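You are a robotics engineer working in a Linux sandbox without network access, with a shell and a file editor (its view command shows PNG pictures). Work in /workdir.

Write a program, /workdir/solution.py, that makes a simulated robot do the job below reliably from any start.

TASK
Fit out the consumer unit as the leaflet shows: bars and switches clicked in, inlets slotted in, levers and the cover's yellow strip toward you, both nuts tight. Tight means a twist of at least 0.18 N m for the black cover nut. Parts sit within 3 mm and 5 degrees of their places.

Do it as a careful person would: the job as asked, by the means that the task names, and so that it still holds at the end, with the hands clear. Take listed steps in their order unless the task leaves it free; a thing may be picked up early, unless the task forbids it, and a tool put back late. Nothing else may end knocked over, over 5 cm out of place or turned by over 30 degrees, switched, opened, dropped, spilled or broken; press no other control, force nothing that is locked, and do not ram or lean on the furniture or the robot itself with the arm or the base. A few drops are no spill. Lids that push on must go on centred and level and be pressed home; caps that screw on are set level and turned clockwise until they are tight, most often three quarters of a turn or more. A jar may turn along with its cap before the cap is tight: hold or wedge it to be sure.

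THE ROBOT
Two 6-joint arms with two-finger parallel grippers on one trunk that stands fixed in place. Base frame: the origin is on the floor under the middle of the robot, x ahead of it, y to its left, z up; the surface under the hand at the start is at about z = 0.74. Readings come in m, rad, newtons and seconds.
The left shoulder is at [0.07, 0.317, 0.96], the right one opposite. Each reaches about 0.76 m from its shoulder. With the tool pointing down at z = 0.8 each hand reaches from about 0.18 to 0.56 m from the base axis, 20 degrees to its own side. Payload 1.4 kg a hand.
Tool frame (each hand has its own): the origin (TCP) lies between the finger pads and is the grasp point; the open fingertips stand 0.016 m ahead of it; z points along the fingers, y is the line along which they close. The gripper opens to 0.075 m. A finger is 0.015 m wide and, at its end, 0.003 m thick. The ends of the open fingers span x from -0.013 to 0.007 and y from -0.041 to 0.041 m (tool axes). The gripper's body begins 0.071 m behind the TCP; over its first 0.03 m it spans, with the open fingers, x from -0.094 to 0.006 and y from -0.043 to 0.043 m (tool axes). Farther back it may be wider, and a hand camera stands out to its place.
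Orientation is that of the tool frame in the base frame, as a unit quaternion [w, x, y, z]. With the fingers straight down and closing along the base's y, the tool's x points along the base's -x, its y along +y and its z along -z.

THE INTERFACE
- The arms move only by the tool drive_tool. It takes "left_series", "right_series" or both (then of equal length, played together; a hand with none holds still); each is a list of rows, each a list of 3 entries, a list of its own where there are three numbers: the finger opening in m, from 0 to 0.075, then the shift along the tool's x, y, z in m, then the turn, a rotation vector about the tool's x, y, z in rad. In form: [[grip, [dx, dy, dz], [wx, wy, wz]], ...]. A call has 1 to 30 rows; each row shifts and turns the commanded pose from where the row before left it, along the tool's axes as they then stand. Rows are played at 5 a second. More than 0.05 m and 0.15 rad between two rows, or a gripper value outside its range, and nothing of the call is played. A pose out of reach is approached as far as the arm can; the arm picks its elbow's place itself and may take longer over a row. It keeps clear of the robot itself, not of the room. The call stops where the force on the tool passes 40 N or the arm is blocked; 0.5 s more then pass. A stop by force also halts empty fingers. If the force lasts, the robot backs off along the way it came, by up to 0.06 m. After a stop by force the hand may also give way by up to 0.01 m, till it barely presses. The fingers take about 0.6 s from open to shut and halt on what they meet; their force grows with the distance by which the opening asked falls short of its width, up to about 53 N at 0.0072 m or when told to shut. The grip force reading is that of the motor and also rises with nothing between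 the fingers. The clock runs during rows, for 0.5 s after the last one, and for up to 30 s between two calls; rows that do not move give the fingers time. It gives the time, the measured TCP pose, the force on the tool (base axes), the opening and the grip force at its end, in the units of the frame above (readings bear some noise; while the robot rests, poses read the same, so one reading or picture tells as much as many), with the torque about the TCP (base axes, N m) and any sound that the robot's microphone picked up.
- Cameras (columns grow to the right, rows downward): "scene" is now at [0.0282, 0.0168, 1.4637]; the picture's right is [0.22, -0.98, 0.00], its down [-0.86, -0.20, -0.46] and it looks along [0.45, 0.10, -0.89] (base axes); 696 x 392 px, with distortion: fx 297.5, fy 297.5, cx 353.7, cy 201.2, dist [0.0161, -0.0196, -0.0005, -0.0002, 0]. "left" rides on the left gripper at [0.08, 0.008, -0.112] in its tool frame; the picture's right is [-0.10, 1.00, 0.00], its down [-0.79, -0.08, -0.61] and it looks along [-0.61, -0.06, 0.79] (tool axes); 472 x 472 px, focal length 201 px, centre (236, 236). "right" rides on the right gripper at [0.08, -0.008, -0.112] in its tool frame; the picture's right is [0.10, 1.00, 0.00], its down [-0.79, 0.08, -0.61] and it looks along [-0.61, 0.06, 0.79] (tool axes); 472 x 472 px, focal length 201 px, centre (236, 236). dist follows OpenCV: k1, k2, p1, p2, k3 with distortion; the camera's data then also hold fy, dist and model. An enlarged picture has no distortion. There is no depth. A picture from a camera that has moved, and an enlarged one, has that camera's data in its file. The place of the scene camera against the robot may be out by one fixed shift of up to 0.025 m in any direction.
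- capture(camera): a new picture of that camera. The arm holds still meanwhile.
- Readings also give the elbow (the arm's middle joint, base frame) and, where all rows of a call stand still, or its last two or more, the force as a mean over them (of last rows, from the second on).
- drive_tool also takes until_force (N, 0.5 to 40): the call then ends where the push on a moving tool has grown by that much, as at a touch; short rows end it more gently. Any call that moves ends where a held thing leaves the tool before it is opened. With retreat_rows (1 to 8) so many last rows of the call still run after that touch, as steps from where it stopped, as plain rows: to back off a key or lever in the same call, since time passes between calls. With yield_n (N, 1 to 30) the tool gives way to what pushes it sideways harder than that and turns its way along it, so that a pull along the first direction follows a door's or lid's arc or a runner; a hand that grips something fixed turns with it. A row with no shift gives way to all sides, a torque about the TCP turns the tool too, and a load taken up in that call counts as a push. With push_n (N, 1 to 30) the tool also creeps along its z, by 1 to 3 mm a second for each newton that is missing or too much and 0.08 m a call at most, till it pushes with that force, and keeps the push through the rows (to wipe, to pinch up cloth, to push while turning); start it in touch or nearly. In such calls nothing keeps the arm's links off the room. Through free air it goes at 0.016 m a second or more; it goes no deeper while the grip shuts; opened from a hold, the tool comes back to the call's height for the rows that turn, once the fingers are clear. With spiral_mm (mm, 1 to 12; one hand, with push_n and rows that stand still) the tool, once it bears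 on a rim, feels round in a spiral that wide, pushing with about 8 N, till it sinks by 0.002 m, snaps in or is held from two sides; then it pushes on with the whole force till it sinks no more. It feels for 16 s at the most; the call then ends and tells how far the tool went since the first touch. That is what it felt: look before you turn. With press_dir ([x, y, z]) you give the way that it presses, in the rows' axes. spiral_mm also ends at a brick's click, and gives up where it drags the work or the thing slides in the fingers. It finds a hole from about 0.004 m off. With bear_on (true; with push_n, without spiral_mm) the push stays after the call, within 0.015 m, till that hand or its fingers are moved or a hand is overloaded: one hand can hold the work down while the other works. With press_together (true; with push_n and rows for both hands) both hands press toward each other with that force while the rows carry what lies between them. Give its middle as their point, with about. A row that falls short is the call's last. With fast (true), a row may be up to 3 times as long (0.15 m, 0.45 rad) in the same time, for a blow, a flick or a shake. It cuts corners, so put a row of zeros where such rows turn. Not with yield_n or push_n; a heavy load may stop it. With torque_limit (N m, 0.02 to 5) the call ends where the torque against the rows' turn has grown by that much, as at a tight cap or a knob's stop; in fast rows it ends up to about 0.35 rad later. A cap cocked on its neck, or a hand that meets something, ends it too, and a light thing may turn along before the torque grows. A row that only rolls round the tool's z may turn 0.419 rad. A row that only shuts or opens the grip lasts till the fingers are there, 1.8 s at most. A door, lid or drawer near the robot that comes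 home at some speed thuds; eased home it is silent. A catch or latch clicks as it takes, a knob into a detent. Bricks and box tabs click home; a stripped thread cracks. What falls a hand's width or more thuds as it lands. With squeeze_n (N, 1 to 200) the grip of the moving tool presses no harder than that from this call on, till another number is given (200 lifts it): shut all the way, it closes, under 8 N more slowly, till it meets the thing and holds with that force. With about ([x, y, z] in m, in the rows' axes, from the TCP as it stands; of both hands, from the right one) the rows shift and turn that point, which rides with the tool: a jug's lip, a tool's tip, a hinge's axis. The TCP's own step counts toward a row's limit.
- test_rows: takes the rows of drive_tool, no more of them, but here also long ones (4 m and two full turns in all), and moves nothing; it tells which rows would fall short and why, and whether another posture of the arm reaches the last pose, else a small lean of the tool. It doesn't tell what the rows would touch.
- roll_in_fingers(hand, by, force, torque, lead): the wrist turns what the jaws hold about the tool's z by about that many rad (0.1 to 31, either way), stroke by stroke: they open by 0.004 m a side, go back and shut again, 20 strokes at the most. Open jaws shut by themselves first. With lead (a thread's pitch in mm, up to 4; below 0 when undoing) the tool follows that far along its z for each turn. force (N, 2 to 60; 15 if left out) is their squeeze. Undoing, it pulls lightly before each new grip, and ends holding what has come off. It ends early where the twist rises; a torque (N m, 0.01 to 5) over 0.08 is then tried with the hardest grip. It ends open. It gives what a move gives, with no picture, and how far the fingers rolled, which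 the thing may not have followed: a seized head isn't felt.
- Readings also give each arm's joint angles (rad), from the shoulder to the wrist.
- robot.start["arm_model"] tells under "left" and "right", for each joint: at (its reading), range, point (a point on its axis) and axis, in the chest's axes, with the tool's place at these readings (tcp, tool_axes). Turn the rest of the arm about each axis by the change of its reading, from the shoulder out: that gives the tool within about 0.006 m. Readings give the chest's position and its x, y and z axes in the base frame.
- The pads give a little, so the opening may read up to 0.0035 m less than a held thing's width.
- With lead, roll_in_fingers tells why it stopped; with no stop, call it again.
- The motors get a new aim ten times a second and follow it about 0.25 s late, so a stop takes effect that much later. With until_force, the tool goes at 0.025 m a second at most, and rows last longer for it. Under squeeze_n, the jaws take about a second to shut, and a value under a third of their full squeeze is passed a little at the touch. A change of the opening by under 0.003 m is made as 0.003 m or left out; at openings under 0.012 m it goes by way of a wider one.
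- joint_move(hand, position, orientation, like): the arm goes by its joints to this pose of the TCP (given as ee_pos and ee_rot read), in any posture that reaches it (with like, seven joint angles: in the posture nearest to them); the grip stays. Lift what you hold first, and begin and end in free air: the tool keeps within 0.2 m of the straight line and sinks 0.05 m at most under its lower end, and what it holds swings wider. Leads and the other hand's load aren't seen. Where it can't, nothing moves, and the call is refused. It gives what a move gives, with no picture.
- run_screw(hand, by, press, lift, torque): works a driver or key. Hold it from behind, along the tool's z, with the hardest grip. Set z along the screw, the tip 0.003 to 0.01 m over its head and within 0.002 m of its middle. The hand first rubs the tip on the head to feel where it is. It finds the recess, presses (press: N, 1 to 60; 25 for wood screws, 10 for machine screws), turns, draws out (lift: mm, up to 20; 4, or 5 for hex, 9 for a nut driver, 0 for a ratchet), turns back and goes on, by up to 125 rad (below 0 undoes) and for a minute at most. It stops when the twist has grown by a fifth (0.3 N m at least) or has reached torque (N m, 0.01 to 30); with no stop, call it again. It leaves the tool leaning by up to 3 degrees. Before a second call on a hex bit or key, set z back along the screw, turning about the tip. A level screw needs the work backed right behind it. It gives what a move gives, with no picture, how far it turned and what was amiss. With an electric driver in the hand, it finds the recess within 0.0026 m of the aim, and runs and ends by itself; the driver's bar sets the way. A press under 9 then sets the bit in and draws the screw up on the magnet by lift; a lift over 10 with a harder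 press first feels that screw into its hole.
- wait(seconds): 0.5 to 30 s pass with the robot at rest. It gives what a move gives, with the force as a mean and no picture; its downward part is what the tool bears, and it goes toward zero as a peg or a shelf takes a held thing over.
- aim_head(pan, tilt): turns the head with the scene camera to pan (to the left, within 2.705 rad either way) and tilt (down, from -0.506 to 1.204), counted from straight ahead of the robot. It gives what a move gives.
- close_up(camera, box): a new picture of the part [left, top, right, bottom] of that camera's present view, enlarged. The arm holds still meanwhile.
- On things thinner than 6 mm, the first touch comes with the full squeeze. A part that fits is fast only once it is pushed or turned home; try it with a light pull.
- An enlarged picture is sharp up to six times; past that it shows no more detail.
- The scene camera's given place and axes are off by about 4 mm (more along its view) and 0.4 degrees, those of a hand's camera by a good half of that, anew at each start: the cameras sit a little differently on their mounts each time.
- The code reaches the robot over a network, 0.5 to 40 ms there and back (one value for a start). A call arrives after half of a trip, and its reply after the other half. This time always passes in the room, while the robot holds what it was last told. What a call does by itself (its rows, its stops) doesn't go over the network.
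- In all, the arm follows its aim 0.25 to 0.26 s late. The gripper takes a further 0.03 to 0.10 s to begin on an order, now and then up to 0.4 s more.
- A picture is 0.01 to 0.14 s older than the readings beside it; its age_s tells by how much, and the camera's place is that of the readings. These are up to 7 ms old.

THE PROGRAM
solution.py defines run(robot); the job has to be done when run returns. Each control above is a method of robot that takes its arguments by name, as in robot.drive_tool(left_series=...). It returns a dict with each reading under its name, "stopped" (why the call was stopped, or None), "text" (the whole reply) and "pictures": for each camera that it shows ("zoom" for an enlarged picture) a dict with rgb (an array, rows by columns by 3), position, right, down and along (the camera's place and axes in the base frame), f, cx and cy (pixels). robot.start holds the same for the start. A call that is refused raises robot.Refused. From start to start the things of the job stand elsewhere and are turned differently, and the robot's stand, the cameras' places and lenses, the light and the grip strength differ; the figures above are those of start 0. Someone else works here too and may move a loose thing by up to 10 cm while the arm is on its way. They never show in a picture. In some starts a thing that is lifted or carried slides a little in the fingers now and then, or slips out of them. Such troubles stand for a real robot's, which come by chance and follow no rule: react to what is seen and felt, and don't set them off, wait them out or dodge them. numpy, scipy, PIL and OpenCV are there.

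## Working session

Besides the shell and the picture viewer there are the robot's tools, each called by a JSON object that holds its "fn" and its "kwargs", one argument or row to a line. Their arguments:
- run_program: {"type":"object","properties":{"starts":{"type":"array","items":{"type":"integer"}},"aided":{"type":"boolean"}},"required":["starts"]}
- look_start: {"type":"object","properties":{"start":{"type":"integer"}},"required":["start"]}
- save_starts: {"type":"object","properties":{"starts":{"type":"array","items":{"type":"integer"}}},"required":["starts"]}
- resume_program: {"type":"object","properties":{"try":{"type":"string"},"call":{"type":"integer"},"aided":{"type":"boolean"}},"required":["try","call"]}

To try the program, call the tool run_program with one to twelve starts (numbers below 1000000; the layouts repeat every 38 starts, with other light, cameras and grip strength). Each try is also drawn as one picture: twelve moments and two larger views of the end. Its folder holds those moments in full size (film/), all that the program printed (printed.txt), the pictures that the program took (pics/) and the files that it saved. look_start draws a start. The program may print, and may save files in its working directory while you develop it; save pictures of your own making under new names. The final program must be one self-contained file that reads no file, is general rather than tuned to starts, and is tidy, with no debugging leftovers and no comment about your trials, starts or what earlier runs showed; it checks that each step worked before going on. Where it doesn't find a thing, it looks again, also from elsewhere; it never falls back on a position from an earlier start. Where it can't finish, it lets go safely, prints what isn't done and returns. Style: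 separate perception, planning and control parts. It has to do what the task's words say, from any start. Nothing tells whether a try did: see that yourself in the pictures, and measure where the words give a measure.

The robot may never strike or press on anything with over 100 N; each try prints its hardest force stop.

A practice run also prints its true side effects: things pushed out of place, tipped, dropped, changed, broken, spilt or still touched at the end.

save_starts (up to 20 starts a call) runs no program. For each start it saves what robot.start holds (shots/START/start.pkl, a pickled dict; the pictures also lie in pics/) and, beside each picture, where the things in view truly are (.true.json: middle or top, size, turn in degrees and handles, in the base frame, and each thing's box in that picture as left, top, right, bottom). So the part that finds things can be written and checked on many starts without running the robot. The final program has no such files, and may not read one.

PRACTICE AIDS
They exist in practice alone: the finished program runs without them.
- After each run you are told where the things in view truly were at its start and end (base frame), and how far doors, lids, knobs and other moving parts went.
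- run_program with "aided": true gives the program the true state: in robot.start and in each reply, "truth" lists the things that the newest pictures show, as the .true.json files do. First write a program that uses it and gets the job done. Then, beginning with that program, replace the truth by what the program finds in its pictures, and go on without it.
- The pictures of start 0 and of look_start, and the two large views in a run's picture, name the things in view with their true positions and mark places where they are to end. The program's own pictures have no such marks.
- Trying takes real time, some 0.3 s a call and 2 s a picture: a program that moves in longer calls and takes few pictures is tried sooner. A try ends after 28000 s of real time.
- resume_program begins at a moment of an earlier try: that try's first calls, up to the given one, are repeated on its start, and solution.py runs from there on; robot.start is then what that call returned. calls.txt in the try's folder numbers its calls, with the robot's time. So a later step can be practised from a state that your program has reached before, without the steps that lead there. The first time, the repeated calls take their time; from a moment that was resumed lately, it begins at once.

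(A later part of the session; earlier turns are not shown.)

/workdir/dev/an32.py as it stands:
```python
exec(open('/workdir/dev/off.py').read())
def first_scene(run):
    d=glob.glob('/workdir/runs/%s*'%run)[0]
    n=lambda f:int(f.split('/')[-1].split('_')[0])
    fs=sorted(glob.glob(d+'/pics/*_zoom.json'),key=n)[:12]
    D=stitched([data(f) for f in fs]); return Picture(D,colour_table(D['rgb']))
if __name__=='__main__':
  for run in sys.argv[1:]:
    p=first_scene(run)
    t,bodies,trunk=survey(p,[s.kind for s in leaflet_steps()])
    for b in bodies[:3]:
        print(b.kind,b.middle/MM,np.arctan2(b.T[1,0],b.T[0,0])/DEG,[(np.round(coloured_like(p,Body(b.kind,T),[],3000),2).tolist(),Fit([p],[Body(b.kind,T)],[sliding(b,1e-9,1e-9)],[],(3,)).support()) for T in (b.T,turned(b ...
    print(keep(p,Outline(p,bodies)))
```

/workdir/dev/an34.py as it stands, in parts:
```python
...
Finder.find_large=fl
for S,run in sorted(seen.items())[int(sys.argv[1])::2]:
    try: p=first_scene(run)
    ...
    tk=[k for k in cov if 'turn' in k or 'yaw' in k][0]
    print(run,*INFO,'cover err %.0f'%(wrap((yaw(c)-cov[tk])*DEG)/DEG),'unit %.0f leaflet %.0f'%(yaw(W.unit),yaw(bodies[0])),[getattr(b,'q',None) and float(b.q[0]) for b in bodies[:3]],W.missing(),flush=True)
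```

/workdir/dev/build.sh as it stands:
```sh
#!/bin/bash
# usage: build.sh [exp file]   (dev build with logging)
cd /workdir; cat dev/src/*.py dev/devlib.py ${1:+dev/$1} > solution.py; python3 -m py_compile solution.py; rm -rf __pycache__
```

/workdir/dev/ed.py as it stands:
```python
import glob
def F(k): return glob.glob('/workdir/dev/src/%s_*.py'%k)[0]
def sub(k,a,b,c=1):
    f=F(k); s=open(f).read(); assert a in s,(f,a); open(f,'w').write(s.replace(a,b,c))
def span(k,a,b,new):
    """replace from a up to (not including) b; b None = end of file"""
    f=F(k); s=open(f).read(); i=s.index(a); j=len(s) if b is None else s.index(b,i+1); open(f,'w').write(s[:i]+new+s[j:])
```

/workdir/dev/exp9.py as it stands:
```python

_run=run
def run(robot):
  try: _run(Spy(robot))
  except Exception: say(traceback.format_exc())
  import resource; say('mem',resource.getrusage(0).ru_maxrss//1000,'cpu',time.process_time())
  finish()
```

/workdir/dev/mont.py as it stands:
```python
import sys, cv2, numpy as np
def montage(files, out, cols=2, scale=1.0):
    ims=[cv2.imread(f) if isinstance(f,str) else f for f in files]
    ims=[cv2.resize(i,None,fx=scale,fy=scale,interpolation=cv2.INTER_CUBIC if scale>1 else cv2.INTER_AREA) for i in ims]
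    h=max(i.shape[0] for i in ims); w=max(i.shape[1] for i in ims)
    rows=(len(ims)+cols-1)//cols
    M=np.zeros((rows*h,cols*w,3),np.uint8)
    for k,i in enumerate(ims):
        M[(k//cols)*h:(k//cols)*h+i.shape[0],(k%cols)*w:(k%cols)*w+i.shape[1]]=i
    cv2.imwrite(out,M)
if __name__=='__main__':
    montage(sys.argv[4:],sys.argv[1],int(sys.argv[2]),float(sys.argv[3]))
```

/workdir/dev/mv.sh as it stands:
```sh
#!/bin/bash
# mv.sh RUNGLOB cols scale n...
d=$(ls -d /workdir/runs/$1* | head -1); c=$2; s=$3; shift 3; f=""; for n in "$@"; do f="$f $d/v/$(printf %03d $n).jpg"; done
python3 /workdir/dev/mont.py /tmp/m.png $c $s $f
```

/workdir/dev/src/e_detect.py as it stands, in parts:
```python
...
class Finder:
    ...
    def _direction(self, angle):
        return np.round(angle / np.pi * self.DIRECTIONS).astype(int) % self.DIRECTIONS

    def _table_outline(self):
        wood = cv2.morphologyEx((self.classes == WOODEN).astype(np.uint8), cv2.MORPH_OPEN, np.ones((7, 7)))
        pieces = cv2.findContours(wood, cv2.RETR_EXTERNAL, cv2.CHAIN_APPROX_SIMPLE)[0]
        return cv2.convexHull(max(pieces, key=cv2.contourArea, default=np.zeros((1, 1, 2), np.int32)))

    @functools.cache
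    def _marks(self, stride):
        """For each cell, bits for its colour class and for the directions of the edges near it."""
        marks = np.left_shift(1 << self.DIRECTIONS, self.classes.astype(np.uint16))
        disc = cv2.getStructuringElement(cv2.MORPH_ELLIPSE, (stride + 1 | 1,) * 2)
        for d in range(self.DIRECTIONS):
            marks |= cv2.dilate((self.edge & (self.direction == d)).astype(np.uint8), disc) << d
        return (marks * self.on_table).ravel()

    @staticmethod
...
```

```bash
cd /workdir/dev; cat > _e.py <<'E'
from ed import *
sub('e','''    @functools.cache
    def _marks''','''    @functools.lru_cache(maxsize=2)
    def _marks''')
E
python3 _e.py; cat /tmp/s0.txt /tmp/s1.txt | awk '{print $1}' > /tmp/done.txt; sed -i "s/^for S,run in sorted(seen.items())\[int(sys.argv\[1\])::2\]:/for S,run in [x for x in sorted(seen.items())[::-1] if x[1] not in open('\/tmp\/done.txt').read().split()][int(sys.argv[1])::2]:/" an34.py; echo "import resource; print('mem',resource.getrusage(0).ru_maxrss//1000)" >> an34.py
(timeout 540 python3 an34.py 0 > /tmp/s2.txt 2>&1 &  timeout 540 python3 an34.py 1 > /tmp/s3.txt 2>&1; wait); sort /tmp/s2.txt /tmp/s3.txt | sed 's/start//; s/cover err/ce/; s/leaflet/lf/'
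```

```text
      ~~~~~~~~~~~~~~~~~~^^^
    c=W.of_kind('cover')[0]; yaw=lambda b:np.arctan2(b.T[1,0],b.T[0,0])/DEG
  File "/workdir/dev/an34.py", line 28, in <module>
039_132 l 0.87/0.52 u 0.80/0.52 c 0.86/0.71 ce -1 unit -81 lf -75 [0.87, 0.81, 0.89] []
039_159 l 0.90/0.38 u 0.77/0.53 c 0.85/0.66 ce -0 unit -76 lf -73 [0.9, 0.79, 0.87] []
040_116 l 0.85/0.53 u 0.79/0.50 c 0.87/0.71 ce -0 unit -98 lf -95 [0.85, 0.8, 0.88] []
040_170 l 0.87/0.41 u 0.78/0.51 c 0.82/0.67 ce 0 unit -80 lf -74 [0.88, 0.8, 0.89] []
040_84 l 0.73/0.29 u 0.74/0.52 c 0.87/0.65 ce 0 unit -104 lf -113 [0.73, 0.76, 0.88] ['inlet']
040_88 l 0.74/0.35 u 0.80/0.50 c 0.89/0.73 ce 1 unit -100 lf -87 [0.75, 0.79, 0.91] []
041_112 l 0.72/0.31 u 0.76/0.50 c 0.84/0.66 ce -0 unit -99 lf -97 [0.72, 0.78, 0.87] []
045_92 l 0.85/0.49 u 0.76/0.51 c 0.86/0.71 ce -0 unit -88 lf -73 [0.84, 0.77, 0.88] []
046_100 l 0.79/0.60 u 0.76/0.50 c 0.94/0.69 ce 0 unit -96 lf -96 [0.78, 0.79, 0.95] []
046_96 l 0.84/0.45 u 0.76/0.51 c 0.89/0.68 ce -0 unit -92 lf -90 [0.84, 0.79, 0.91] []
046_98 l 0.69/0.32 u 0.74/0.53 c 0.94/0.75 ce 0 unit -88 lf -91 [0.7, 0.76, 0.94] []
047_104 l 0.71/0.26 u 0.79/0.51 c 0.85/0.68 ce -0 unit -91 lf -82 [0.7, 0.81, 0.86] ['breaker']
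047_106 l 0.87/0.35 u 0.79/0.52 c 0.85/0.63 ce -1 unit -95 lf -96 [0.86, 0.82, 0.89] []
049_102 l 0.81/0.33 u 0.77/0.54 c 0.84/0.68 ce -0 unit -91 lf -95 [0.8, 0.77, 0.87] []
049_110 l 0.81/0.34 u 0.78/0.52 c 0.87/0.73 ce -0 unit -80 lf -81 [0.8, 0.79, 0.88] ['leakage switch']
050_108 l 0.84/0.31 u 0.77/0.51 c 0.85/0.70 ce -0 unit -104 lf -103 [0.84, 0.79, 0.88] []
050_124 l 0.84/0.36 u 0.73/0.52 c 0.92/0.71 ce -0 unit -97 lf -110 [0.84, 0.76, 0.93] []
050_143 l 0.79/0.33 u 0.78/0.54 c 0.87/0.66 ce -0 unit -100 lf -94 [0.79, 0.79, 0.9] []
050_148 l 0.78/0.35 u 0.78/0.54 c 0.87/0.73 ce -0 unit -80 lf -81 [0.76, 0.8, 0.87] ['leakage switch']
055_114 l 0.75/0.23 u 0.76/0.47 c 0.85/0.69 ce 1 unit -78 lf -84 [0.76, 0.77, 0.89] ['main switch']
055_118 l 0.81/0.30 u 0.75/0.53 c 0.71/0.52 ce 0 unit -85 lf -84 [0.81, 0.75, 0.88] []
055_120 l 0.69/0.46 u 0.80/0.52 c 0.89/0.69 ce -0 unit -88 lf -92 [0.67, 0.81, 0.91] []
055_123 l 0.78/0.33 u 0.78/0.52 c 0.88/0.72 ce 1 unit -80 lf -79 [0.77, 0.77, 0.9] []
056_125 l 0.80/0.32 u 0.78/0.50 c 0.86/0.72 ce 0 unit -103 lf -94 [0.79, 0.77, 0.88] []
056_126 l 0.78/0.34 u 0.80/0.53 c 0.88/0.73 ce 1 unit -100 lf -88 [0.79, 0.8, 0.89] []
056_127 l 0.74/0.30 u 0.77/0.51 c 0.88/0.70 ce -0 unit -91 lf -91 [0.75, 0.79, 0.9] []
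056_128 l 0.77/0.29 u 0.76/0.51 c 0.85/0.66 ce -0 unit -98 lf -90 [0.78, 0.79, 0.89] []
056_129 l 0.86/0.33 u 0.76/0.50 c 0.87/0.71 ce -0 unit -91 lf -89 [0.86, 0.79, 0.88] []
056_130 l 0.77/0.66 u 0.78/0.50 c 0.86/0.69 ce -0 unit -88 lf -73 [0.78, 0.79, 0.88] ['breaker']
056_131 l 0.77/0.28 u 0.78/0.52 c 0.91/0.74 ce 1 unit -103 lf -110 [0.75, 0.8, 0.9] []
056_133 l 0.58/0.45 u 0.80/0.52 c 0.67/0.67 ce 0 unit -90 lf -86 [0.84, 0.82, 0.9] []
IndexError: list index out of range
Traceback (most recent call last):
mem 462
```

```bash
cd /workdir/dev; cat /tmp/s[0-3].txt | awk '{print $1}' > /tmp/done.txt; sed -i "s/^    c=W.of_kind('cover')\[0\];/    if not W.of_kind('cover'): print(run,'NO COVER',*INFO,W.missing(),keep(p,Outline(p,bodies))); continue\n    c=W.of_kind('cover')[0];/" an34.py
(timeout 540 python3 an34.py 0 > /tmp/s4.txt 2>&1 &  timeout 540 python3 an34.py 1 > /tmp/s5.txt 2>&1; wait); sort /tmp/s4.txt /tmp/s5.txt | sed 's/start//; s/cover err/ce/; s/leaflet/lf/'
```

```text
038_94 NO COVER l 0.51/0.29 u 0.17/0.15 c 0.27/0.26 ['neutral bar', 'neutral bar', 'inlet', 'inlet', 'inlet', 'inlet', 'main switch', 'leakage switch', 'leakage switch', 'breaker', 'breaker', 'breaker', 'breaker', 'cover'] #1
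049_81 l 0.82/0.37 u 0.76/0.49 c 0.87/0.67 ce -0 unit -89 lf -86 [0.82, 0.78, 0.89] []
049_86 l 0.85/0.36 u 0.71/0.50 c 0.85/0.67 ce -1 unit -97 lf -110 [0.86, 0.79, 0.95] []
049_90 l 0.79/0.32 u 0.77/0.50 c 0.86/0.64 ce 0 unit -98 lf -90 [0.79, 0.78, 0.89] []
mem 361
mem 403
```

```bash
cd /workdir/runs; ls -d *start94; head -5 038_start94/log.txt | cut -c1-200; ls 038_start94/pics | sort -n | head -26 | tr '\n' ' '
```

```text
037_start94
038_start94
 832   CK 774 move
 833 breaker (part 15) call 774 breaker [529.2 181.6 776.5] left 3.84 set down tilt 45 44.20 skew -0 lean 0
 840   look #1 l (0.82,1308)  corr [-0.0 -0.2  0.8] 0.1
 843   look #2 l (0.83,666)  corr [-0.6 -0.1 -0.6] 0.2
 843   at [ 2.1 -0.6 -0.4  0.8  0.1  0.4]
829_zoom.json 829_zoom.png 833_zoom.json 833_zoom.png 834_zoom.json 834_zoom.png 835_zoom.json 835_zoom.png 837_zoom.json 837_zoom.png 841_zoom.json 841_zoom.png 843_zoom.json 843_zoom.png 844_zoom.json 844_zoom.png 845_zoom.json 845_zoom.png 850_zoom.json 850_zoom.png 855_zoom.json 855_zoom.png 856_zoom.json 856_zoom.png 857_zoom.json 857_zoom.png 
```

```bash
cd /workdir/dev; cp -r src src_s15; python3 final.py /tmp/final_check.py; ./build.sh exp9.py; df -h /workdir | tail -1; du -sh /workdir/runs
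```

```text
used once: ['run']
undefined: []
attrs never read: []
2647 lines; over 130: 0
/dev/vda        252G   22G   60G  27% /
19G	/workdir/runs
```

{"fn": "run_program", "kwargs": {
  "starts": [133,134,135,136,137,138,139,140]
}}

```text
start 133: the program ran to its end; ended at 727 s after 405 calls; force stops 0; side effects: none; picture: runs/057_start133/film.png
truly, at the start (base frame, m): cable inlet middle [0.29, -0.318, 0.758], turned 41.0 degrees; cable inlet middle [0.343, -0.205, 0.758], turned 99.0 degrees; cable inlet middle [0.353, -0.292, 0.758], turned 39.0 degrees; cable inlet middle [0.464, -0.321, 0.758], turned 157.0 degrees; white front cover middle [0.529, -0.477, 0.763], turned -12.0 degrees; red main switch middle [0.348, 0.16, 0.758], turned -28.0 degrees; blue earth leakage switch middle [0.59, 0.259, 0.776], turned -85.0 degrees; narrow circuit breaker middle [0.661, 0.005, 0.776], turned -58.0 degrees; narrow circuit breaker middle [0.423, 0.317, 0.776], turned -83.0 degrees; narrow circuit breaker middle [0.475, 0.235, 0.776], turned -87.0 degrees; blue earth leakage switch middle [0.639, 0.168, 0.758], turned -84.0 degrees; narrow circuit breaker middle [0.469, 0.197, 0.776], turned -93.0 degrees; narrow circuit breaker middle [0.515, 0.131, 0.776], turned -76.0 degrees; narrow circuit breaker middle [0.524, 0.078, 0.776], turned -82.0 degrees; green earth bar middle [0.322, 0.304, 0.746], turned -133.0 degrees; blue neutral bar middle [0.378, 0.407, 0.746], turned 150.0 degrees
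truly, at the end (base frame, m): cable inlet middle [0.29, -0.318, 0.758], turned 41.0 degrees; cable inlet middle [0.343, -0.205, 0.758], turned 99.0 degrees; cable inlet middle [0.325, 0.025, 0.758], turned 140.0 degrees; cable inlet middle [0.585, -0.047, 0.775], turned 93.0 degrees; white front cover middle [0.529, -0.477, 0.763], turned -12.0 degrees; red main switch middle [0.348, 0.16, 0.758], turned -28.0 degrees; blue earth leakage switch middle [0.59, 0.259, 0.776], turned -85.0 degrees; narrow circuit breaker middle [0.661, 0.005, 0.776], turned -58.0 degrees; narrow circuit breaker middle [0.423, 0.317, 0.776], turned -83.0 degrees; narrow circuit breaker middle [0.475, 0.235, 0.776], turned -87.0 degrees; blue earth leakage switch middle [0.639, 0.168, 0.758], turned -84.0 degrees; narrow circuit breaker middle [0.469, 0.197, 0.776], turned -93.0 degrees; narrow circuit breaker middle [0.515, 0.131, 0.776], turned -76.0 degrees; narrow circuit breaker middle [0.524, 0.078, 0.776], turned -82.0 degrees; green earth bar middle [0.44, -0.05, 0.756], turned 90.0 degrees; blue neutral bar middle [0.44, -0.21, 0.756], turned 90.0 degrees
Setback at the inlet (part 4): the right arm fell short: stopped in row 7 (right hand): the held thing left the tool; the commanded pose is now the measured one.
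Setback at the inlet (part 4): a inlet is no longer where it was.
Setback at the inlet (part 4): something is in the way of the inlet.
Not done: inlet (part 4), inlet (part 5), inlet (part 6), inlet (part 7), main switch (part 8), leakage switch (part 9), breaker (part 10), breaker (part 11), breaker (part 12), leakage switch (part 13), breaker (part 14), breaker (part 15), breaker (part 16), cover (part 17), nut (part 18), nut (part 19).

start 134: the program ran to its end; ended at 2096 s after 1141 calls; force stops 0; side effects: none; picture: runs/057_start134/film.png
truly, at the start (base frame, m): cable inlet middle [0.615, 0.277, 0.758], turned -22.0 degrees; cable inlet middle [0.369, -0.111, 0.758], turned 71.0 degrees; cable inlet middle [0.352, -0.01, 0.758], turned 99.0 degrees; cable inlet middle [0.391, 0.108, 0.758], turned 16.0 degrees; white front cover middle [0.508, -0.434, 0.763], turned 95.0 degrees; red main switch middle [0.369, 0.284, 0.758], turned 163.0 degrees; blue earth leakage switch middle [0.727, 0.272, 0.758], turned -86.0 degrees; narrow circuit breaker middle [0.621, 0.223, 0.776], turned -102.0 degrees; narrow circuit breaker middle [0.518, 0.394, 0.776], turned -105.0 degrees; narrow circuit breaker middle [0.518, 0.352, 0.776], turned -93.0 degrees; blue earth leakage switch middle [0.497, 0.486, 0.758], turned -169.0 degrees; narrow circuit breaker middle [0.516, 0.273, 0.776], turned -84.0 degrees; narrow circuit breaker middle [0.497, 0.229, 0.776], turned -90.0 degrees; narrow circuit breaker middle [0.518, 0.187, 0.776], turned -97.0 degrees; green earth bar middle [0.649, 0.433, 0.746], turned -87.0 degrees; blue neutral bar middle [0.426, 0.381, 0.746], turned -91.0 degrees
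truly, at the end (base frame, m): cable inlet middle [0.625, -0.071, 0.762], turned -92.0 degrees; white front cover middle [0.547, -0.04, 0.785], turned -92.0 degrees; red main switch middle [0.55, 0.05, 0.782], turned -92.0 degrees; blue earth leakage switch middle [0.545, -0.077, 0.783], turned -92.0 degrees; narrow circuit breaker middle [0.542, -0.14, 0.783], turned -93.0 degrees; narrow circuit breaker middle [0.547, -0.031, 0.783], turned -93.0 degrees; narrow circuit breaker middle [0.544, -0.104, 0.783], turned -93.0 degrees; blue earth leakage switch middle [0.549, 0.014, 0.783], turned -93.0 degrees; narrow circuit breaker middle [0.546, -0.05, 0.783], turned -93.0 degrees; narrow circuit breaker middle [0.548, -0.013, 0.783], turned -93.0 degrees; narrow circuit breaker middle [0.543, -0.122, 0.783], turned -93.0 degrees; green earth bar middle [0.484, 0.042, 0.756], turned 88.0 degrees; blue neutral bar middle [0.481, -0.038, 0.756], turned 88.0 degrees; blue neutral bar middle [0.477, -0.118, 0.756], turned 88.0 degrees; black cover nut middle [0.541, -0.178, 0.809], turned -67.0 degrees; black cover nut middle [0.552, 0.097, 0.809], turned -166.0 degrees
Setback at the neutral bar (part 3): a neutral bar is no longer where it was.
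Setback at the inlet (part 6): the fingers did not close on the inlet.
The consumer unit is fitted out.

start 135: the program ran to its end; ended at 1966 s after 1123 calls; force stops 0; side effects: none; picture: runs/057_start135/film.png
truly, at the start (base frame, m): cable inlet middle [0.301, -0.112, 0.758], turned -14.0 degrees; cable inlet middle [0.421, 0.297, 0.758], turned -144.0 degrees; cable inlet middle [0.364, -0.114, 0.758], turned 162.0 degrees; cable inlet middle [0.403, 0.005, 0.758], turned 53.0 degrees; white front cover middle [0.51, -0.457, 0.763], turned 83.0 degrees; red main switch middle [0.763, 0.368, 0.758], turned 65.0 degrees; blue earth leakage switch middle [0.671, 0.283, 0.776], turned -101.0 degrees; narrow circuit breaker middle [0.65, 0.173, 0.776], turned -108.0 degrees; narrow circuit breaker middle [0.604, 0.357, 0.776], turned -99.0 degrees; narrow circuit breaker middle [0.562, 0.31, 0.776], turned -106.0 degrees; blue earth leakage switch middle [0.654, 0.089, 0.758], turned 147.0 degrees; narrow circuit breaker middle [0.541, 0.255, 0.776], turned -82.0 degrees; narrow circuit breaker middle [0.372, 0.141, 0.776], turned -66.0 degrees; narrow circuit breaker middle [0.472, 0.151, 0.776], turned -92.0 degrees; green earth bar middle [0.291, 0.066, 0.746], turned 94.0 degrees; blue neutral bar middle [0.461, 0.474, 0.746], turned -85.0 degrees
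truly, at the end (base frame, m): cable inlet middle [0.598, 0.012, 0.762], turned -95.0 degrees; white front cover middle [0.512, -0.063, 0.785], turned -95.0 degrees; red main switch middle [0.519, 0.027, 0.783], turned -95.0 degrees; blue earth leakage switch middle [0.515, -0.01, 0.783], turned -95.0 degrees; narrow circuit breaker middle [0.504, -0.146, 0.783], turned -95.0 degrees; narrow circuit breaker middle [0.505, -0.127, 0.782], turned -95.0 degrees; narrow circuit breaker middle [0.51, -0.073, 0.783], turned -95.0 degrees; blue earth leakage switch middle [0.508, -0.1, 0.782], turned -95.0 degrees; narrow circuit breaker middle [0.502, -0.164, 0.783], turned -95.0 degrees; narrow circuit breaker middle [0.513, -0.037, 0.783], turned -95.0 degrees; narrow circuit breaker middle [0.512, -0.055, 0.783], turned -95.0 degrees; green earth bar middle [0.452, 0.021, 0.756], turned 85.0 degrees; blue neutral bar middle [0.445, -0.058, 0.756], turned 85.0 degrees; black cover nut middle [0.499, -0.201, 0.809], turned 8.0 degrees; black cover nut middle [0.523, 0.073, 0.809], turned -122.0 degrees
Setback at the breaker (part 12): the right arm fell short: stopped in row 7 (right hand): the held thing left the tool; the commanded pose is now the measured one.
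Setback at the breaker (part 12): the left arm fell short: stopped in row 7 (left hand): the held thing left the tool; the commanded pose is now the measured one.
The consumer unit is fitted out.

start 136: the program ran to its end; ended at 1652 s after 973 calls; force stops 0; side effects: none; picture: runs/057_start136/film.png
truly, at the start (base frame, m): cable inlet middle [0.291, 0.169, 0.758], turned 108.0 degrees; cable inlet middle [0.234, 0.156, 0.758], turned 101.0 degrees; cable inlet middle [0.553, 0.133, 0.758], turned 144.0 degrees; cable inlet middle [0.266, 0.027, 0.758], turned -88.0 degrees; white front cover middle [0.387, -0.382, 0.763], turned -110.0 degrees; red main switch middle [0.603, 0.23, 0.758], turned -100.0 degrees; blue earth leakage switch middle [0.511, 0.412, 0.758], turned 109.0 degrees; narrow circuit breaker middle [0.507, 0.203, 0.776], turned -88.0 degrees; narrow circuit breaker middle [0.374, 0.414, 0.776], turned -87.0 degrees; narrow circuit breaker middle [0.493, 0.297, 0.776], turned -69.0 degrees; blue earth leakage switch middle [0.249, 0.349, 0.758], turned 93.0 degrees; narrow circuit breaker middle [0.363, 0.349, 0.776], turned -94.0 degrees; narrow circuit breaker middle [0.393, 0.273, 0.776], turned -88.0 degrees; narrow circuit breaker middle [0.373, 0.215, 0.776], turned -88.0 degrees; green earth bar middle [0.328, 0.276, 0.746], turned -78.0 degrees; blue neutral bar middle [0.227, 0.461, 0.746], turned -143.0 degrees
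truly, at the end (base frame, m): cable inlet middle [0.523, 0.037, 0.762], turned 92.0 degrees; cable inlet middle [0.525, -0.018, 0.762], turned 92.0 degrees; white front cover middle [0.444, 0.007, 0.785], turned -88.0 degrees; red main switch middle [0.44, 0.097, 0.783], turned -88.0 degrees; blue earth leakage switch middle [0.445, -0.03, 0.783], turned -88.0 degrees; narrow circuit breaker middle [0.446, -0.057, 0.783], turned -88.0 degrees; narrow circuit breaker middle [0.448, -0.094, 0.783], turned -88.0 degrees; narrow circuit breaker middle [0.444, -0.003, 0.783], turned -87.0 degrees; blue earth leakage switch middle [0.442, 0.061, 0.783], turned -88.0 degrees; narrow circuit breaker middle [0.447, -0.076, 0.783], turned -87.0 degrees; narrow circuit breaker middle [0.443, 0.015, 0.783], turned -88.0 degrees; narrow circuit breaker middle [0.443, 0.034, 0.783], turned -88.0 degrees; green earth bar middle [0.375, 0.084, 0.756], turned -87.0 degrees; blue neutral bar middle [0.381, -0.076, 0.756], turned -87.0 degrees; blue neutral bar middle [0.378, 0.004, 0.756], turned -88.0 degrees; black cover nut middle [0.449, -0.132, 0.809], turned 113.0 degrees
Setback at the nut (part 18): a nut is no longer where it was.
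The consumer unit is fitted out.

start 137: the program ran to its end; ended at 1922 s after 1047 calls; force stops 0; side effects: none; picture: runs/057_start137/film.png
truly, at the start (base frame, m): cable inlet middle [0.406, -0.119, 0.758], turned -86.0 degrees; cable inlet middle [0.483, -0.265, 0.758], turned -155.0 degrees; cable inlet middle [0.374, -0.193, 0.758], turned -161.0 degrees; cable inlet middle [0.365, 0.02, 0.758], turned 12.0 degrees; white front cover middle [0.54, -0.468, 0.763], turned 154.0 degrees; red main switch middle [0.601, 0.307, 0.776], turned -82.0 degrees; blue earth leakage switch middle [0.732, 0.273, 0.758], turned 168.0 degrees; narrow circuit breaker middle [0.596, 0.167, 0.776], turned -96.0 degrees; narrow circuit breaker middle [0.524, 0.389, 0.776], turned -91.0 degrees; narrow circuit breaker middle [0.493, 0.322, 0.776], turned -90.0 degrees; blue earth leakage switch middle [0.447, 0.467, 0.758], turned 56.0 degrees; narrow circuit breaker middle [0.442, 0.258, 0.776], turned -84.0 degrees; narrow circuit breaker middle [0.596, 0.242, 0.776], turned -71.0 degrees; narrow circuit breaker middle [0.497, 0.189, 0.776], turned -112.0 degrees; green earth bar middle [0.354, 0.224, 0.746], turned -93.0 degrees; blue neutral bar middle [0.69, 0.391, 0.746], turned 11.0 degrees
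truly, at the end (base frame, m): white front cover middle [0.534, -0.05, 0.785], turned -90.0 degrees; red main switch middle [0.534, 0.04, 0.783], turned -90.0 degrees; blue earth leakage switch middle [0.534, 0.004, 0.783], turned -90.0 degrees; narrow circuit breaker middle [0.533, -0.151, 0.783], turned -91.0 degrees; narrow circuit breaker middle [0.533, -0.114, 0.783], turned -91.0 degrees; narrow circuit breaker middle [0.533, -0.042, 0.783], turned -90.0 degrees; blue earth leakage switch middle [0.533, -0.087, 0.783], turned -90.0 degrees; narrow circuit breaker middle [0.533, -0.023, 0.783], turned -90.0 degrees; narrow circuit breaker middle [0.533, -0.133, 0.783], turned -91.0 degrees; narrow circuit breaker middle [0.533, -0.06, 0.783], turned -90.0 degrees; green earth bar middle [0.468, 0.03, 0.756], turned 90.0 degrees; blue neutral bar middle [0.467, -0.13, 0.756], turned -90.0 degrees; black cover nut middle [0.534, 0.087, 0.809], turned -169.0 degrees; black cover nut middle [0.533, -0.189, 0.809], turned 42.0 degrees
The consumer unit is fitted out.

start 138: the program ran to its end; ended at 1877 s after 1025 calls; force stops 0; side effects: none; picture: runs/057_start138/film.png
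truly, at the start (base frame, m): cable inlet middle [0.632, 0.019, 0.758], turned -40.0 degrees; cable inlet middle [0.286, -0.079, 0.758], turned -41.0 degrees; cable inlet middle [0.354, -0.183, 0.758], turned -36.0 degrees; cable inlet middle [0.249, -0.23, 0.758], turned -153.0 degrees; white front cover middle [0.413, -0.481, 0.763], turned -141.0 degrees; red main switch middle [0.369, 0.398, 0.758], turned -11.0 degrees; blue earth leakage switch middle [0.749, 0.302, 0.758], turned -28.0 degrees; narrow circuit breaker middle [0.614, 0.11, 0.776], turned -113.0 degrees; narrow circuit breaker middle [0.351, 0.303, 0.776], turned -86.0 degrees; narrow circuit breaker middle [0.529, 0.333, 0.776], turned -87.0 degrees; blue earth leakage switch middle [0.622, 0.238, 0.758], turned 155.0 degrees; narrow circuit breaker middle [0.45, 0.259, 0.776], turned -86.0 degrees; narrow circuit breaker middle [0.44, 0.204, 0.776], turned -80.0 degrees; narrow circuit breaker middle [0.409, 0.153, 0.776], turned -102.0 degrees; green earth bar middle [0.635, 0.464, 0.746], turned 42.0 degrees; blue neutral bar middle [0.326, 0.015, 0.746], turned -69.0 degrees
truly, at the end (base frame, m): white front cover middle [0.487, -0.066, 0.785], turned -97.0 degrees; red main switch middle [0.496, 0.024, 0.783], turned -96.0 degrees; blue earth leakage switch middle [0.482, -0.102, 0.783], turned -96.0 degrees; narrow circuit breaker middle [0.474, -0.166, 0.783], turned -97.0 degrees; narrow circuit breaker middle [0.485, -0.075, 0.783], turned -96.0 degrees; narrow circuit breaker middle [0.477, -0.148, 0.783], turned -97.0 degrees; blue earth leakage switch middle [0.492, -0.012, 0.783], turned -97.0 degrees; narrow circuit breaker middle [0.479, -0.129, 0.783], turned -97.0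 degrees; narrow circuit breaker middle [0.487, -0.057, 0.783], turned -96.0 degrees; narrow circuit breaker middle [0.489, -0.039, 0.783], turned -97.0 degrees; green earth bar middle [0.429, 0.021, 0.756], turned 83.0 degrees; black cover nut middle [0.502, 0.071, 0.809], turned 54.0 degrees; black cover nut middle [0.47, -0.203, 0.809], turned -8.0 degrees
The consumer unit is fitted out.

start 139: the program ran to its end; ended at 1720 s after 979 calls; force stops 0; side effects: none; picture: runs/057_start139/film.png
truly, at the start (base frame, m): cable inlet middle [0.309, 0.404, 0.758], turned -146.0 degrees; cable inlet middle [0.312, 0.036, 0.758], turned 138.0 degrees; cable inlet middle [0.27, -0.087, 0.758], turned 26.0 degrees; cable inlet middle [0.32, -0.263, 0.758], turned -66.0 degrees; white front cover middle [0.512, -0.442, 0.763], turned -176.0 degrees; red main switch middle [0.547, 0.294, 0.758], turned -104.0 degrees; blue earth leakage switch middle [0.422, 0.471, 0.758], turned -94.0 degrees; narrow circuit breaker middle [0.563, 0.15, 0.776], turned -104.0 degrees; narrow circuit breaker middle [0.444, 0.375, 0.776], turned -83.0 degrees; narrow circuit breaker middle [0.353, 0.327, 0.776], turned -101.0 degrees; blue earth leakage switch middle [0.635, 0.423, 0.758], turned 111.0 degrees; narrow circuit breaker middle [0.313, 0.248, 0.776], turned -76.0 degrees; narrow circuit breaker middle [0.421, 0.235, 0.776], turned -113.0 degrees; narrow circuit breaker middle [0.368, 0.161, 0.776], turned -86.0 degrees; green earth bar middle [0.337, 0.105, 0.746], turned 4.0 degrees; blue neutral bar middle [0.328, 0.469, 0.746], turned 56.0 degrees
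truly, at the end (base frame, m): cable inlet middle [0.539, 0.033, 0.762], turned -93.0 degrees; cable inlet middle [0.533, -0.078, 0.762], turned 86.0 degrees; cable inlet middle [0.53, -0.135, 0.762], turned -94.0 degrees; cable inlet middle [0.536, -0.022, 0.762], turned 86.0 degrees; white front cover middle [0.453, -0.047, 0.785], turned -93.0 degrees; red main switch middle [0.46, 0.045, 0.783], turned -93.0 degrees; blue earth leakage switch middle [0.458, 0.008, 0.783], turned -93.0 degrees; narrow circuit breaker middle [0.449, -0.146, 0.783], turned -93.0 degrees; narrow circuit breaker middle [0.454, -0.055, 0.783], turned -93.0 degrees; narrow circuit breaker middle [0.451, -0.11, 0.783], turned -93.0 degrees; blue earth leakage switch middle [0.452, -0.083, 0.783], turned -93.0 degrees; narrow circuit breaker middle [0.455, -0.037, 0.783], turned -93.0 degrees; narrow circuit breaker middle [0.45, -0.128, 0.783], turned -93.0 degrees; narrow circuit breaker middle [0.456, -0.019, 0.783], turned -93.0 degrees; green earth bar middle [0.393, 0.037, 0.756], turned 87.0 degrees; blue neutral bar middle [0.389, -0.043, 0.756], turned -93.0 degrees
The consumer unit is fitted out.

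start 140: the program ran to its end; ended at 1825 s after 1000 calls; force stops 0; side effects: none; picture: runs/057_start140/film.png
truly, at the start (base frame, m): cable inlet middle [0.297, 0.103, 0.758], turned -137.0 degrees; cable inlet middle [0.361, 0.076, 0.758], turned -115.0 degrees; cable inlet middle [0.308, -0.073, 0.758], turned 143.0 degrees; cable inlet middle [0.33, -0.242, 0.758], turned -73.0 degrees; white front cover middle [0.549, -0.468, 0.763], turned 177.0 degrees; red main switch middle [0.694, 0.397, 0.758], turned 40.0 degrees; blue earth leakage switch middle [0.642, 0.268, 0.758], turned -114.0 degrees; narrow circuit breaker middle [0.598, 0.107, 0.776], turned -94.0 degrees; narrow circuit breaker middle [0.554, 0.382, 0.776], turned -115.0 degrees; narrow circuit breaker middle [0.4, 0.318, 0.776], turned -108.0 degrees; blue earth leakage switch middle [0.426, 0.435, 0.758], turned 151.0 degrees; narrow circuit breaker middle [0.523, 0.275, 0.776], turned -94.0 degrees; narrow circuit breaker middle [0.468, 0.206, 0.776], turned -121.0 degrees; narrow circuit breaker middle [0.573, 0.175, 0.776], turned -77.0 degrees; green earth bar middle [0.322, 0.002, 0.746], turned -99.0 degrees; blue neutral bar middle [0.325, 0.188, 0.746], turned -39.0 degrees
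truly, at the end (base frame, m): cable inlet middle [0.593, -0.003, 0.762], turned 89.0 degrees; cable inlet middle [0.59, -0.171, 0.762], turned -91.0 degrees; cable inlet middle [0.592, -0.059, 0.762], turned 89.0 degrees; cable inlet middle [0.591, -0.115, 0.762], turned 89.0 degrees; white front cover middle [0.511, -0.086, 0.785], turned -91.0 degrees; red main switch middle [0.513, 0.005, 0.783], turned -91.0 degrees; blue earth leakage switch middle [0.511, -0.122, 0.783], turned -91.0 degrees; narrow circuit breaker middle [0.51, -0.186, 0.783], turned -91.0 degrees; narrow circuit breaker middle [0.511, -0.095, 0.783], turned -91.0 degrees; narrow circuit breaker middle [0.512, -0.058, 0.783], turned -92.0 degrees; blue earth leakage switch middle [0.513, -0.031, 0.783], turned -91.0 degrees; narrow circuit breaker middle [0.51, -0.149, 0.783], turned -91.0 degrees; narrow circuit breaker middle [0.512, -0.076, 0.783], turned -92.0 degrees; narrow circuit breaker middle [0.51, -0.167, 0.783], turned -91.0 degrees; green earth bar middle [0.447, -0.004, 0.756], turned 89.0 degrees; blue neutral bar middle [0.444, -0.164, 0.756], turned 89.0 degrees
The consumer unit is fitted out.
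```

```bash
cd /workdir/runs; awk '/inlet \(part 4\) call/{f=1} f' 057_start133/log.txt | cut -c1-190 | head -80
```

```text
 315 inlet (part 4) call 211 inlet [ 459.6 -305.1  758.0] right 1.99 final tilt 35 44.00 skew 0 lean 0
 319   look #57 r (0.89,1050)  corr [0.1 0.2 0.2] 0.1
 322   look #58 r (0.89,669)  corr [0.1 0.0 0.3] 0.0
 322   at [ 0.6 -0.1 -0.0  0.2 -0.1 -0.1]
 327   look #59 r (0.90,1077)  corr [-0.6  0.4 -0.3] 0.1 held (0.87,133)
 327   hold [-1.1 -0.2 -1.1 -0.3 -2.1  0.5] 42.80 w 0.19
 333   look #60 r (0.84,668)  corr [ 0.3 -0.2 -0.1] 0.1 held (0.87,144)
 334    !! 223 drive_tool stopped in row 7 (right hand): the held thing left the tool; the commanded pose is now the measured one []
 334 TROUBLE the right arm fell short: stopped in row 7 (right hand): the held thing left the tool; the commanded pose is now the measured one
 349   found [] #61
 355   look #62 r (0.75,510)  corr [ 0.2 -0.1  0.1] 0.2
 355   found [] #63
 361   look #64 r (0.87,1669)  corr [ 0.2 -0.9 -0.6] 0.1
 362   found [] #65
 364   look #66 r (0.86,1320)  corr [-0.3  0.1 -0.1] 0.1
 364   found [] #67
 367   look #68 r (0.84,704)  corr [ 0.6 -0.6  0.7] 0.0
 367   found [] #69
 372   look #70 r (0.96,682)  corr [-0.2  0.6 -0.4] 0.2
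 373   found [] #71
 379   look #72 r (0.91,347)  corr [-0.1 -0.1 -0.1] 0.1
 379   found [] #73
 383   look #74 r (0.86,1019)  corr [ 0.5 -0.2 -0.2] 0.0
 383   found [] #75
 392   look #76 l (0.93,632)  corr [ 0.4 -0.5  0.7] 0.2
 392   found [('inlet', array([630.9, 223.1, 758.0]), array([0.0, 0.0, 1.0]), (0.68, np.float64(0.93)))] #77
 392   CK 264 move
 397 inlet (part 4) call 264 inlet [ 348.0 -275.6  758.0] right 1.99 final tilt 35 44.00 skew 0 lean 0
 406   look #78 r (0.89,1254)  corr [-0.7  0.3  0.4] 0.2
 407   wood inlet 0.80 453.75
 407 TROUBLE a inlet is no longer where it was
 417   found [] #79
 423   look #80 l (0.93,1017)  corr [ 0.0 -0.4  0.1] 0.0
 423   found [] #81
 430   look #82 l (0.92,920)  corr [-0.8  0.1  0.6] 0.1
 430   found [] #83
 438   look #84 r (0.95,487)  corr [0.0 0.3 0.7] 0.1
 438   found [] #85
 444   look #86 r (0.91,1396)  corr [-0.3  0.2  0.4] 0.1
 444   found [] #87
 450   look #88 r (0.90,842)  corr [-0.2 -0.2  0.1] 0.1
 450   found [] #89
 455   look #90 r (0.91,435)  corr [ 0.2 -0.0 -0.0] 0.1
 455   found [] #91
 465   look #92 l (0.93,617)  corr [ 0.2 -0.2  0.2] 0.0
 466   found [] #93
 470   look #94 l (0.86,1385)  corr [-0.1 -0.5 -0.2] 0.1
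 470   found [] #95
 470   CK 312 move
 474 inlet (part 4) call 312 inlet [ 348.1 -275.5  758.0] right 1.99 final tilt 35 44.00 skew 0 lean 0
 486   look #96 r (0.88,1247)  corr [-0.2  0.7  0.5] 0.2
 490   look #97 r (0.86,941)  corr [-0.2  0.1  0.5] 0.1
 490   at [ 1.3 -1.3 -0.5 -0.1  0.1 -0.1]
 496   look #98 r (0.87,1152)  corr [-0.4  0.3  0.1] 0.1 held (0.89,143)
 496   hold [-0.6 -0.1  0.1 -0.3 -2.8 -0.0] 42.80 w 0.20
 501   look #99 r (0.72,676)  corr [ 0.6 -0.7  0.4] 0.2 held (0.85,145)
 504   look #100 r (0.73,671)  corr [ 0.3 -1.0  0.4] 0.1 held (0.85,145)
 504   CK 329 hover
 507   hover [-7.3 13.3 18.5  2.7  1.2  0.4]
 510   hover [-9.1 12.3 17.9  2.7  1.2  0.5]
 512   hover [-9.2 11.7 17.5  2.4  1.2  0.6]
 512 TROUBLE something is in the way of the inlet
 536   found [] #101
 548   look #102 l (0.87,1254)  corr [ 0.0 -0.5  0.4] 0.1
 548   found [] #103
 558   look #104 l (0.94,952)  corr [0.2 0.1 0.2] 0.0
 558   found [] #105
 575   refit 0.60 0.77 False [  0.2  -5.9   2.1 -11.3  -0.1  -0.1]
 575   look #106 r (0.87,910)  corr [-0.4 -0.2 -0.5] 0.1 held (0.60,117)
 575   found [] #107
 581   look #108 r (0.90,1150)  corr [0.9 0.1 0.5] 0.2 held (0.86,121)
 582   found [] #109
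 588   look #110 r (0.95,415)  corr [-0.1 -0.0 -0.2] 0.1 held (0.87,120)
 589   found [] #111
 594   look #112 r (0.94,453)  corr [0.1 0.1 0.0] 0.0 held (0.88,121)
 594   found [] #113
 601   look #114 r (0.93,672)  corr [0.1 0.0 0.2] 0.0 held (0.88,146)
 601   found [] #115
 608   look #116 r (0.91,805)  corr [-0.3  0.3  0.2] 0.0 held (0.87,120)
 608   found [] #117
```

```bash
cd /workdir/runs; awk '/inlet \(part 4\) call/{f=1} f' 057_start133/log.txt | cut -c1-190 | tail -n +81 | grep -v "found \[\]" | head -30; ../dev/mv.sh 057_start133 3 0.6 60 62 68 77 99 100
```

```text
 615   look #118 r (0.86,1228)  corr [-0.3  0.1  0.1] 0.1 held (0.86,142)
 619   down [-1.1 -0.4  0.6 -0.1  0.1 -0.1] w 0.14
 622   look #119 r (0.88,1254)  corr [-0.0 -0.0  0.4] 0.1
 622   rests (0.88,153)
 622   CK 377 move
 627 inlet (part 4) call 377 inlet [321.6  41.5 758.0] right 1.99 final tilt 35 44.00 skew 0 lean 0
 631   look #120 r (0.88,1282)  corr [-0.2 -0.4 -0.4] 0.1
 634   look #121 r (0.86,922)  corr [ 0.2 -0.3  0.1] 0.1
 634   at [-1.0  1.1 -1.4 -0.1  0.3  0.1]
 639   look #122 r (0.88,1196)  corr [-0.5  0.0 -0.5] 0.1 held (0.89,142)
 639   hold [-0.9 -0.0  1.0 -0.1 -2.9  0.2] 42.80 w 0.19
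 644   look #123 r (0.71,686)  corr [-0.2  0.3 -0.6] 0.1 held (0.84,141)
 647   look #124 r (0.72,679)  corr [ 0.6 -0.8  1.4] 0.1 held (0.86,143)
 647   CK 391 hover
 651   hover [-8.6 12.1 18.6  2.6  1.2  0.5]
 653   hover [-9.7 12.4 17.2  2.7  1.2  0.5]
 656   hover [-8.8 12.7 17.2  2.8  1.3  0.6]
 656 TROUBLE something is in the way of the inlet
 667   refit 0.48 0.72 False [ 0.3 -5.6  2.0 -9.6 -0.4 -0.2]
 667   look #125 r (0.83,1211)  corr [-0.9  0.0 -0.8] 0.1 held (0.48,143)
 671   down [-0.4 -1.7 -0.4 -0.8  0.0 -0.0] w 0.12
 673   look #126 r (0.88,1269)  corr [0.4 0.0 0.7] 0.1
 673   rests (0.88,153)
 678 Traceback (most recent call last):
  File "solution.py", line 2650, in do
    if self.advance(step):
       ~~~~~~~~~~~~^^^^^^
  File "solution.py", line 2635, in advance
    self.fetch(step)
    ~~~~~~~~~~^^^^^^
```

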